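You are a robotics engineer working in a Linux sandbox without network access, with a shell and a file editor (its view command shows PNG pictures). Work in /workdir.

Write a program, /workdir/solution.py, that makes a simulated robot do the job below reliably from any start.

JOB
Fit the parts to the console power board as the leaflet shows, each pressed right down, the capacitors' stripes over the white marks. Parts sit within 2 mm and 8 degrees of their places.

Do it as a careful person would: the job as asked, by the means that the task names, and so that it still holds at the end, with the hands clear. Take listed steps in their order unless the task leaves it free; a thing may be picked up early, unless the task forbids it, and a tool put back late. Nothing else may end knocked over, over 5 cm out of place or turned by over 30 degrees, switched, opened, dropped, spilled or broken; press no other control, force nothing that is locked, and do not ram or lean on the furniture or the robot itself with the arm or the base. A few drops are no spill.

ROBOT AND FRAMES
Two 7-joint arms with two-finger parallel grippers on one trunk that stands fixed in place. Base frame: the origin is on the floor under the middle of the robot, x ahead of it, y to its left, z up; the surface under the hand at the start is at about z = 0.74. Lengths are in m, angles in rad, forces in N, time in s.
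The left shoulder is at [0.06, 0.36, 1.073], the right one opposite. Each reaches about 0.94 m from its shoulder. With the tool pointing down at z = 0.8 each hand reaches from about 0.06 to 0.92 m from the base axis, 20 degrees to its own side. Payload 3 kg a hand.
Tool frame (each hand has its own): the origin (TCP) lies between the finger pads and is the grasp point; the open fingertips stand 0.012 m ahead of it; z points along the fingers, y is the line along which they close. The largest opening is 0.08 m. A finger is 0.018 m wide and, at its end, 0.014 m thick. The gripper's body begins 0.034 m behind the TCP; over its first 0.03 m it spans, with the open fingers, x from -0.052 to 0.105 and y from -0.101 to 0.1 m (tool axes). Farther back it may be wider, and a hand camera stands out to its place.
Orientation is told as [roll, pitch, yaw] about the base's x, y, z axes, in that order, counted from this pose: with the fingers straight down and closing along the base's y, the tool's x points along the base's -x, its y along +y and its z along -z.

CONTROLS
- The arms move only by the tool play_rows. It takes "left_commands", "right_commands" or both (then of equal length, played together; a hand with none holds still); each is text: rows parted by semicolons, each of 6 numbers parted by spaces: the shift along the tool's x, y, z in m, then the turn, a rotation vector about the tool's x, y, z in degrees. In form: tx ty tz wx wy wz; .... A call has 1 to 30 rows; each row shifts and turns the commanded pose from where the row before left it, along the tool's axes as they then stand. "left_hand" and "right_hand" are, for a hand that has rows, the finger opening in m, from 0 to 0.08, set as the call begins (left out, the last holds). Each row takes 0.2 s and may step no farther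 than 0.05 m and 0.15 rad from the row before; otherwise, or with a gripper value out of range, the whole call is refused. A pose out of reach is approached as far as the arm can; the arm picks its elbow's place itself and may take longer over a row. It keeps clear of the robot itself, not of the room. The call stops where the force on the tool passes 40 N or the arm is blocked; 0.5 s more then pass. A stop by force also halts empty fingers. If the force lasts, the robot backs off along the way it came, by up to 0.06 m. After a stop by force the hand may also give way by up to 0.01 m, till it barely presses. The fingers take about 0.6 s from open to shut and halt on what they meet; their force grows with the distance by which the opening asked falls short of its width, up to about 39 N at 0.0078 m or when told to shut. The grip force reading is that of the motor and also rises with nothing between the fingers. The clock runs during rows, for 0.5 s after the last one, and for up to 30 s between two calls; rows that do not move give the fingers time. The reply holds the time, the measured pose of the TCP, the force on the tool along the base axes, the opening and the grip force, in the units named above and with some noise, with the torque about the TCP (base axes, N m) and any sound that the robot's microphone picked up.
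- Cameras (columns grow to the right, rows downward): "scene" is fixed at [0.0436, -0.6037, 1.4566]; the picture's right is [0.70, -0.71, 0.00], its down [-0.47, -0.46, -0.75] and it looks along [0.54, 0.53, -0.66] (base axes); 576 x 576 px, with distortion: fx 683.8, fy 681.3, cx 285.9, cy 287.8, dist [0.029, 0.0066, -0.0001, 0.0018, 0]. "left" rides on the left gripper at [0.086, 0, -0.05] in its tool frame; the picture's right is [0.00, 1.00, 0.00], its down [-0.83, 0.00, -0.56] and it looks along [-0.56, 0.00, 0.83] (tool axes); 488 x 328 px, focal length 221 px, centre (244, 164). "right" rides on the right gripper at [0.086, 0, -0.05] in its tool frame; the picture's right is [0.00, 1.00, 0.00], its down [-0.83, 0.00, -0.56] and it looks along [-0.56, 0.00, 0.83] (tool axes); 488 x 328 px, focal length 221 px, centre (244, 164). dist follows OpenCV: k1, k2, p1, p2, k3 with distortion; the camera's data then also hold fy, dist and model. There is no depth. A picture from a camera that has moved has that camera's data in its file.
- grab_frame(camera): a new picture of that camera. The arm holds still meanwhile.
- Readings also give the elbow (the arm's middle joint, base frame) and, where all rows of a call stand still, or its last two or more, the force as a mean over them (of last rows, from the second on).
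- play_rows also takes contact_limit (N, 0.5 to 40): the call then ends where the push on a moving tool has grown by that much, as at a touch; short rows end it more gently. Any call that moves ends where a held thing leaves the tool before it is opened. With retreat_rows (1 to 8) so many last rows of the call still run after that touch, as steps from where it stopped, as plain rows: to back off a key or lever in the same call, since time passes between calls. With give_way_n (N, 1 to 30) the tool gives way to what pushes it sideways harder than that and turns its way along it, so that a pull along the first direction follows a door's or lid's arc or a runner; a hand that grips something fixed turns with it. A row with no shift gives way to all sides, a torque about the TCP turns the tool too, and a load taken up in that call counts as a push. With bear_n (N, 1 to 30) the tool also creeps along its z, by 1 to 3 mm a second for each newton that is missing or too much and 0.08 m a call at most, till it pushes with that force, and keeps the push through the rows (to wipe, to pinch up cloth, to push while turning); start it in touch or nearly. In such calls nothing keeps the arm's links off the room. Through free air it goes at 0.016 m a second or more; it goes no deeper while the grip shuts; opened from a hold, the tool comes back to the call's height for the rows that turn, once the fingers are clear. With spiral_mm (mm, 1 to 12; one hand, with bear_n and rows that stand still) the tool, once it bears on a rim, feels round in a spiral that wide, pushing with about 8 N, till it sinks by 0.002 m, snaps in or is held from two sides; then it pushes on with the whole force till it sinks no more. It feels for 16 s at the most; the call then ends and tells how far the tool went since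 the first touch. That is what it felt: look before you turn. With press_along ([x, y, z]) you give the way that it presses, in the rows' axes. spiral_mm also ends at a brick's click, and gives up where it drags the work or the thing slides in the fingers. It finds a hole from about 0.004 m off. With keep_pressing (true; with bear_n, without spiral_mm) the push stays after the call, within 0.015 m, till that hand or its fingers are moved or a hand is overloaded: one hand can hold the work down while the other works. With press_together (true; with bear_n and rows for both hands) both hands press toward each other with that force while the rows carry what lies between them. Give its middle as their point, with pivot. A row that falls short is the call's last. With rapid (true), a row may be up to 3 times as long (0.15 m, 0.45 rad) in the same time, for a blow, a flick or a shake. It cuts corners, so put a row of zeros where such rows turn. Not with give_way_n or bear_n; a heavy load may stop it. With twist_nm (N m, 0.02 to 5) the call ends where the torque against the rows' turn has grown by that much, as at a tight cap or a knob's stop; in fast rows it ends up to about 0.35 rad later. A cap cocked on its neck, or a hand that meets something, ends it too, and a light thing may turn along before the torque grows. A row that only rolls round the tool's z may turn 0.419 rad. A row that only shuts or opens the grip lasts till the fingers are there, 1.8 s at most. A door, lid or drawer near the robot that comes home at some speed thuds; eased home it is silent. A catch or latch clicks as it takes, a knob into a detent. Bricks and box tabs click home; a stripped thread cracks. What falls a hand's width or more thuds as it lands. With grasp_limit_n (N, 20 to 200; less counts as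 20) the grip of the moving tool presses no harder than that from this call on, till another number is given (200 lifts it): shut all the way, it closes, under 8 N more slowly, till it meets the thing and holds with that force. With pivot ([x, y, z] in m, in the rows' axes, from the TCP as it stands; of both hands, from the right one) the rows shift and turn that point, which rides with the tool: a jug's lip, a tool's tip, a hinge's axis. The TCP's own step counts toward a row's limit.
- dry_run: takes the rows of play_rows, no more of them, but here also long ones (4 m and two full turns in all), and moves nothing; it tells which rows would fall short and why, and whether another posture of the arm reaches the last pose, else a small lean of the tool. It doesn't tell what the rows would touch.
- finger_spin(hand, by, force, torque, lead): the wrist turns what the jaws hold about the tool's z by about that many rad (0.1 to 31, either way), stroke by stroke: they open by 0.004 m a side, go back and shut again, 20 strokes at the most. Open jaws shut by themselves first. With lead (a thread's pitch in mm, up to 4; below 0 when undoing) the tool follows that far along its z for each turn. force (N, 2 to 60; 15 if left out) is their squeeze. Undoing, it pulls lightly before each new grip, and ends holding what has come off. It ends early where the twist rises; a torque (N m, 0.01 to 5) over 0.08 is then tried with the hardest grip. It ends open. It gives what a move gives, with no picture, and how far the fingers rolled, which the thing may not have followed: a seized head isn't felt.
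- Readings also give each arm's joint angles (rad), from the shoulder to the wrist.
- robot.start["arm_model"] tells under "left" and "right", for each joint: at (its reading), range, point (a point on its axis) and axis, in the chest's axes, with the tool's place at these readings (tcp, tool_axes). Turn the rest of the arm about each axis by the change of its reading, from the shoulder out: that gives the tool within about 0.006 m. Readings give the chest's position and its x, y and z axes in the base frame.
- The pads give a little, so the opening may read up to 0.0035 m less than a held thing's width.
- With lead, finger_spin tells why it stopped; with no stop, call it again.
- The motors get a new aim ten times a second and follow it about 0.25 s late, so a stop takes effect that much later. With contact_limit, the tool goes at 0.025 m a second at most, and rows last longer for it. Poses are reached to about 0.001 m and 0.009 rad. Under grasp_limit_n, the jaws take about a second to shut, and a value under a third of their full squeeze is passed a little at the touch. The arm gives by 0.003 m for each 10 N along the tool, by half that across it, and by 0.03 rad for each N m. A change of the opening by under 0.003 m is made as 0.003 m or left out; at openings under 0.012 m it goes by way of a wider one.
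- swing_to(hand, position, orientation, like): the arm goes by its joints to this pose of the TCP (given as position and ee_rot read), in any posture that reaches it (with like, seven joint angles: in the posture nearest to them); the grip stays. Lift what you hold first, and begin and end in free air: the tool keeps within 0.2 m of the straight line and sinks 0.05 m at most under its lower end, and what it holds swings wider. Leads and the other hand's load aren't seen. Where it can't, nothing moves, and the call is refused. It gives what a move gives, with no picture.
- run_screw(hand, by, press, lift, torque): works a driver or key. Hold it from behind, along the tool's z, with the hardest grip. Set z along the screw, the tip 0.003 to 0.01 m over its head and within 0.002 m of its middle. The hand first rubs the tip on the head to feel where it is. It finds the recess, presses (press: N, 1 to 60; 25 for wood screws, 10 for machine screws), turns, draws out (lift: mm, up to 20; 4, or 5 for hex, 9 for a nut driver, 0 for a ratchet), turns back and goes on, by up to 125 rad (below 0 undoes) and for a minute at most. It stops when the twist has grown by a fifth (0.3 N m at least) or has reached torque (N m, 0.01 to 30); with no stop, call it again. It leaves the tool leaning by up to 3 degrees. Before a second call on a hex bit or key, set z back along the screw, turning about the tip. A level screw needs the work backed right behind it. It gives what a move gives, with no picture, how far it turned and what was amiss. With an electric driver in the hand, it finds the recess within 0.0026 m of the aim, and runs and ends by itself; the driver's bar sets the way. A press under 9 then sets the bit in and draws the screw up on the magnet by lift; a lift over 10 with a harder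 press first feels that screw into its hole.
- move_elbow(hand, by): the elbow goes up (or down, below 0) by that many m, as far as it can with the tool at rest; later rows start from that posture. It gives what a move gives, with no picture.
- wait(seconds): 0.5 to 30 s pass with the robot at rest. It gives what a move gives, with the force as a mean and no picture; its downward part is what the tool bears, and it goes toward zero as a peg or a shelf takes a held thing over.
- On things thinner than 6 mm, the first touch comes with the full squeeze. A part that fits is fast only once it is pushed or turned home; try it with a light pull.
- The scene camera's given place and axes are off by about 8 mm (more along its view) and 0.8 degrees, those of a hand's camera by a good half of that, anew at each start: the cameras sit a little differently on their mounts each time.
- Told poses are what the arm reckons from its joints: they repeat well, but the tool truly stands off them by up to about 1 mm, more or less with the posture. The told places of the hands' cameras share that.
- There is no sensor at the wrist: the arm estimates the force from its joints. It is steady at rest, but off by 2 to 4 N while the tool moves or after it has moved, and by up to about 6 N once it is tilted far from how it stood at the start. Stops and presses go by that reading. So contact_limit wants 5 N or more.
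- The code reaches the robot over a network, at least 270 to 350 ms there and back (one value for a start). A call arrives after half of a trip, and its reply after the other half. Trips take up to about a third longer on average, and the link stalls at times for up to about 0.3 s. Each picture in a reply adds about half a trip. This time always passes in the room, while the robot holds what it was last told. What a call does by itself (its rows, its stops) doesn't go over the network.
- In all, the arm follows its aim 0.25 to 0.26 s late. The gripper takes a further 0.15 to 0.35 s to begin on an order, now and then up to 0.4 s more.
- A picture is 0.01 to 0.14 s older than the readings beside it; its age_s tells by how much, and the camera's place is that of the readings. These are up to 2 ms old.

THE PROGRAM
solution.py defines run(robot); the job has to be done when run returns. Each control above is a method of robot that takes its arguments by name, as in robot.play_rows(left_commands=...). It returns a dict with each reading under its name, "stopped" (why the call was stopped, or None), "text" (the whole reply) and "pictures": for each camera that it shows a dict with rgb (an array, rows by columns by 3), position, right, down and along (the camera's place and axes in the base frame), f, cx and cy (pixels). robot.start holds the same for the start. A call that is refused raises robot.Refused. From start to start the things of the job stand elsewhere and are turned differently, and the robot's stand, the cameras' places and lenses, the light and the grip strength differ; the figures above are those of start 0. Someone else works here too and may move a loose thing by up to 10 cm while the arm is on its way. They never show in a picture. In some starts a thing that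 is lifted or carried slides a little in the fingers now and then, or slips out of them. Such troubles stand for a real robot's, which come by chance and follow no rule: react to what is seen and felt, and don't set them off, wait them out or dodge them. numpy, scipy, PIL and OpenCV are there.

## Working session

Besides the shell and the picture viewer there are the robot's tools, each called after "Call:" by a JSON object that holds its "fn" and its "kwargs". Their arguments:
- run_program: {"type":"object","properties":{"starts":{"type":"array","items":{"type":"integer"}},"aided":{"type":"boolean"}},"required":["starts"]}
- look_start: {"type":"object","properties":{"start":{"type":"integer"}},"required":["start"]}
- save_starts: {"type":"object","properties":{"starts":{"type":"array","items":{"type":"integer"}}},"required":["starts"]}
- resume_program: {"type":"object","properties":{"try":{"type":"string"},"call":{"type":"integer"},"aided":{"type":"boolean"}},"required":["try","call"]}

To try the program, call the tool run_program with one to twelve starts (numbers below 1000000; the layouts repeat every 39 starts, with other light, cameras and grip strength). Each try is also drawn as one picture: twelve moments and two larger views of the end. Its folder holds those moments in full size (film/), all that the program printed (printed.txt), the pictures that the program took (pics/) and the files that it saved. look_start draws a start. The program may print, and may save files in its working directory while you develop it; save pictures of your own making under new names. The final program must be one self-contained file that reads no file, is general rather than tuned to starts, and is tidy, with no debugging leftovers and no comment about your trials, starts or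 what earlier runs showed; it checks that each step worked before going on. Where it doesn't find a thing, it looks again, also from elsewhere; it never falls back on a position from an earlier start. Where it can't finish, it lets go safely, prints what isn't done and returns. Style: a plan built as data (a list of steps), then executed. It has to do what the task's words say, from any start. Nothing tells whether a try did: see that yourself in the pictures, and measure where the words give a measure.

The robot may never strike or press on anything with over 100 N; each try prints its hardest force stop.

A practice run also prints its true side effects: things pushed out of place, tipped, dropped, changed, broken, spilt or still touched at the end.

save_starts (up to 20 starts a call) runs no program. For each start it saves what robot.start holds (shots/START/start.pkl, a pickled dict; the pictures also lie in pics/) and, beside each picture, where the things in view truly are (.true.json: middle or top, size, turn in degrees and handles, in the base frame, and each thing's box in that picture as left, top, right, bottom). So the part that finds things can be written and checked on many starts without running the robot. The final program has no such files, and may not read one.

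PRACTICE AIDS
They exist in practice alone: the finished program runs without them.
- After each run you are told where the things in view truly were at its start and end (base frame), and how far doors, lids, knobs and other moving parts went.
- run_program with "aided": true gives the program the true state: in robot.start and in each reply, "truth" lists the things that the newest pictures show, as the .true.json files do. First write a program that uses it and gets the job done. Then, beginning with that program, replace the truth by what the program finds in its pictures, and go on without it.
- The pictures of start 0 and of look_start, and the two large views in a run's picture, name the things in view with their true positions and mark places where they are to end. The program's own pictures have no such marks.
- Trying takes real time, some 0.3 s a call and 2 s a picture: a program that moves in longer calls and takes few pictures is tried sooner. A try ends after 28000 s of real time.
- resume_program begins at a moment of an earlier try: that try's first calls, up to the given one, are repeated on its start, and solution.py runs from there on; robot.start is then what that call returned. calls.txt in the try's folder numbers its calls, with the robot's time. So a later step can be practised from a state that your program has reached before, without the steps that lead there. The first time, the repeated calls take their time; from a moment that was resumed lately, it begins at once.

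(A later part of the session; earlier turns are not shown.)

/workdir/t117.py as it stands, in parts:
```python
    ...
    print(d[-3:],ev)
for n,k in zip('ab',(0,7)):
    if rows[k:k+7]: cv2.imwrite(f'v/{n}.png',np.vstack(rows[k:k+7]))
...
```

View /workdir/v/a.png

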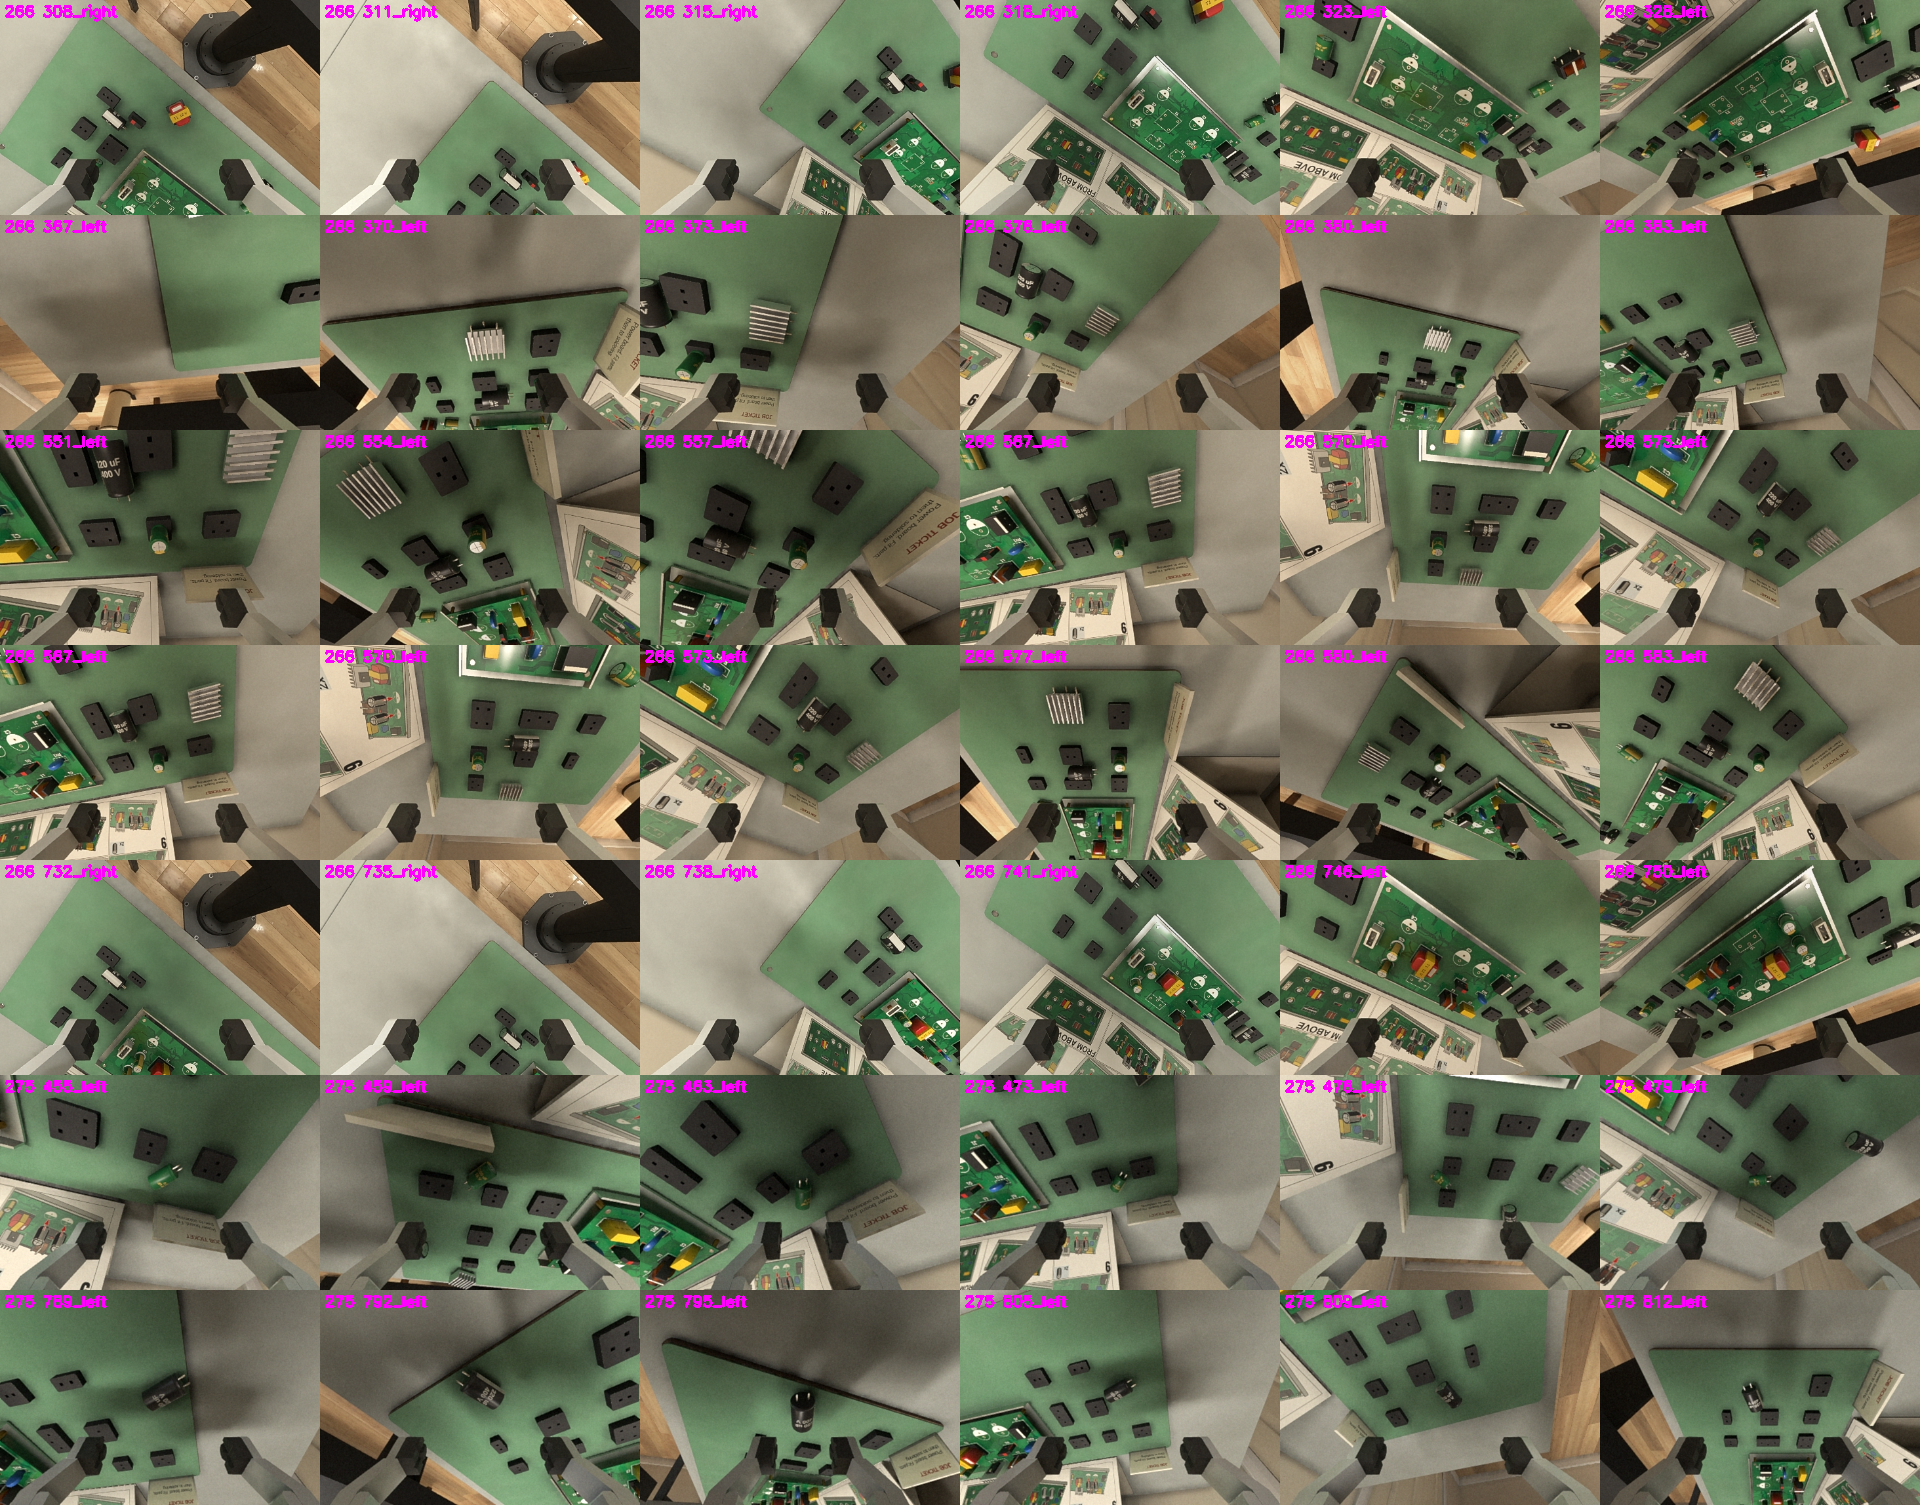

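```bash
cd /workdir && sed -i "s/zip('ab',(0,7))/zip('ab',(7,12))/; s/k+7/k+5/g" t117.py && python3 t117.py >/dev/null; md5sum solution.py
```

```text
bb63bf2c67b657ed5a9cf4a62166dde4  solution.py
```

View /workdir/v/a.png

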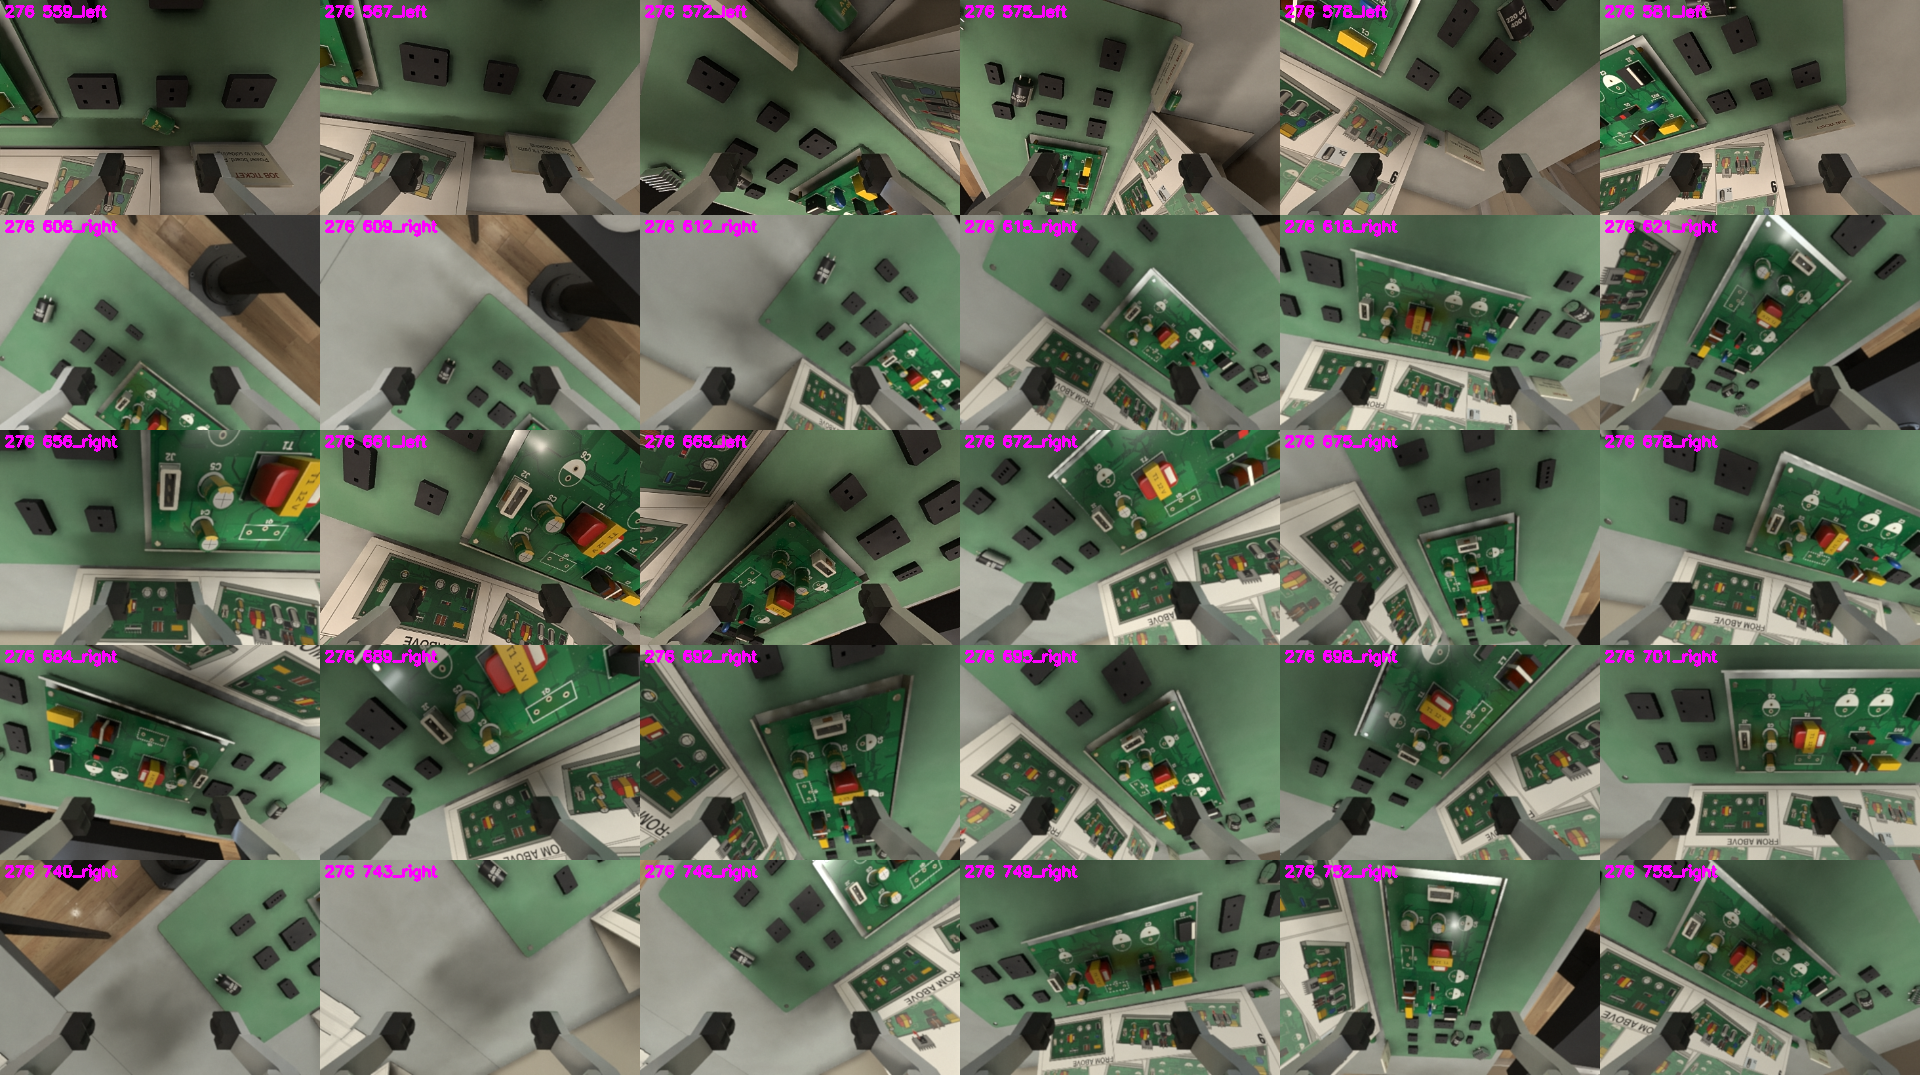

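View /workdir/v/b.png

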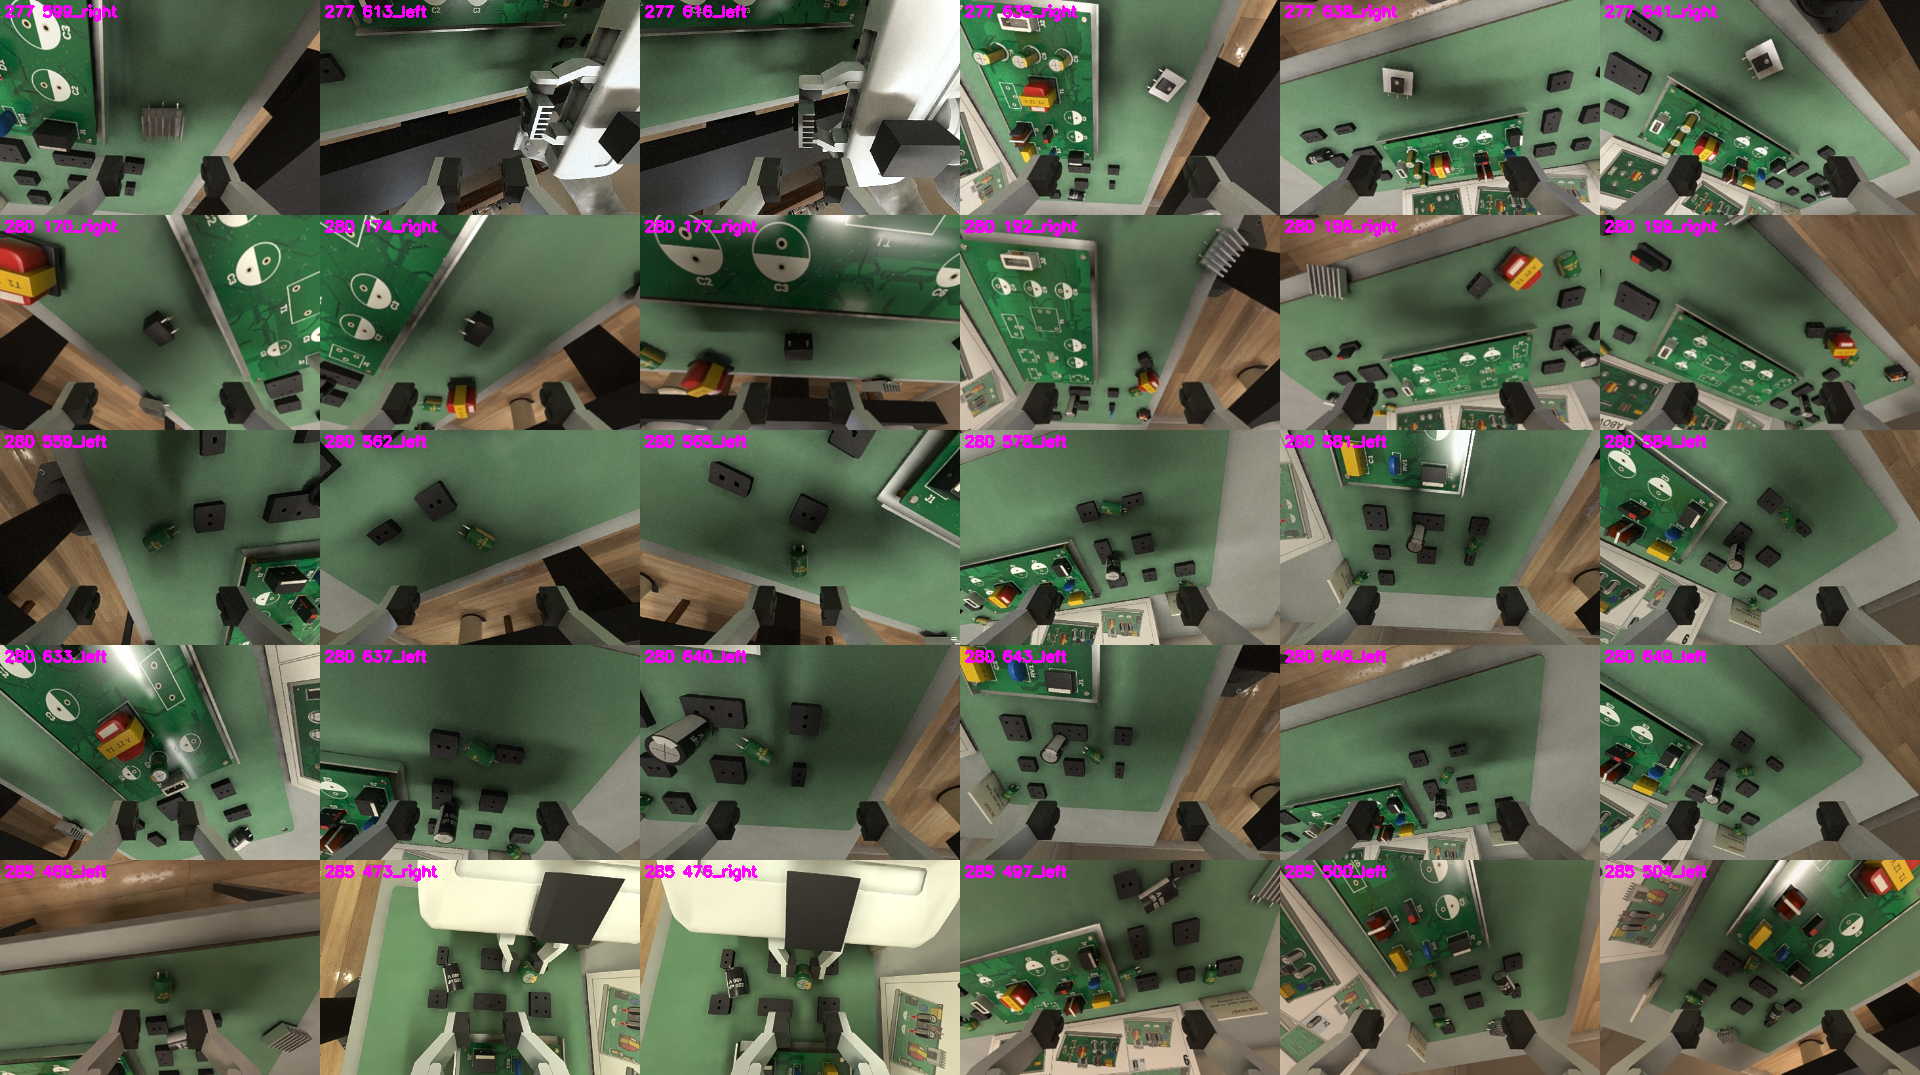

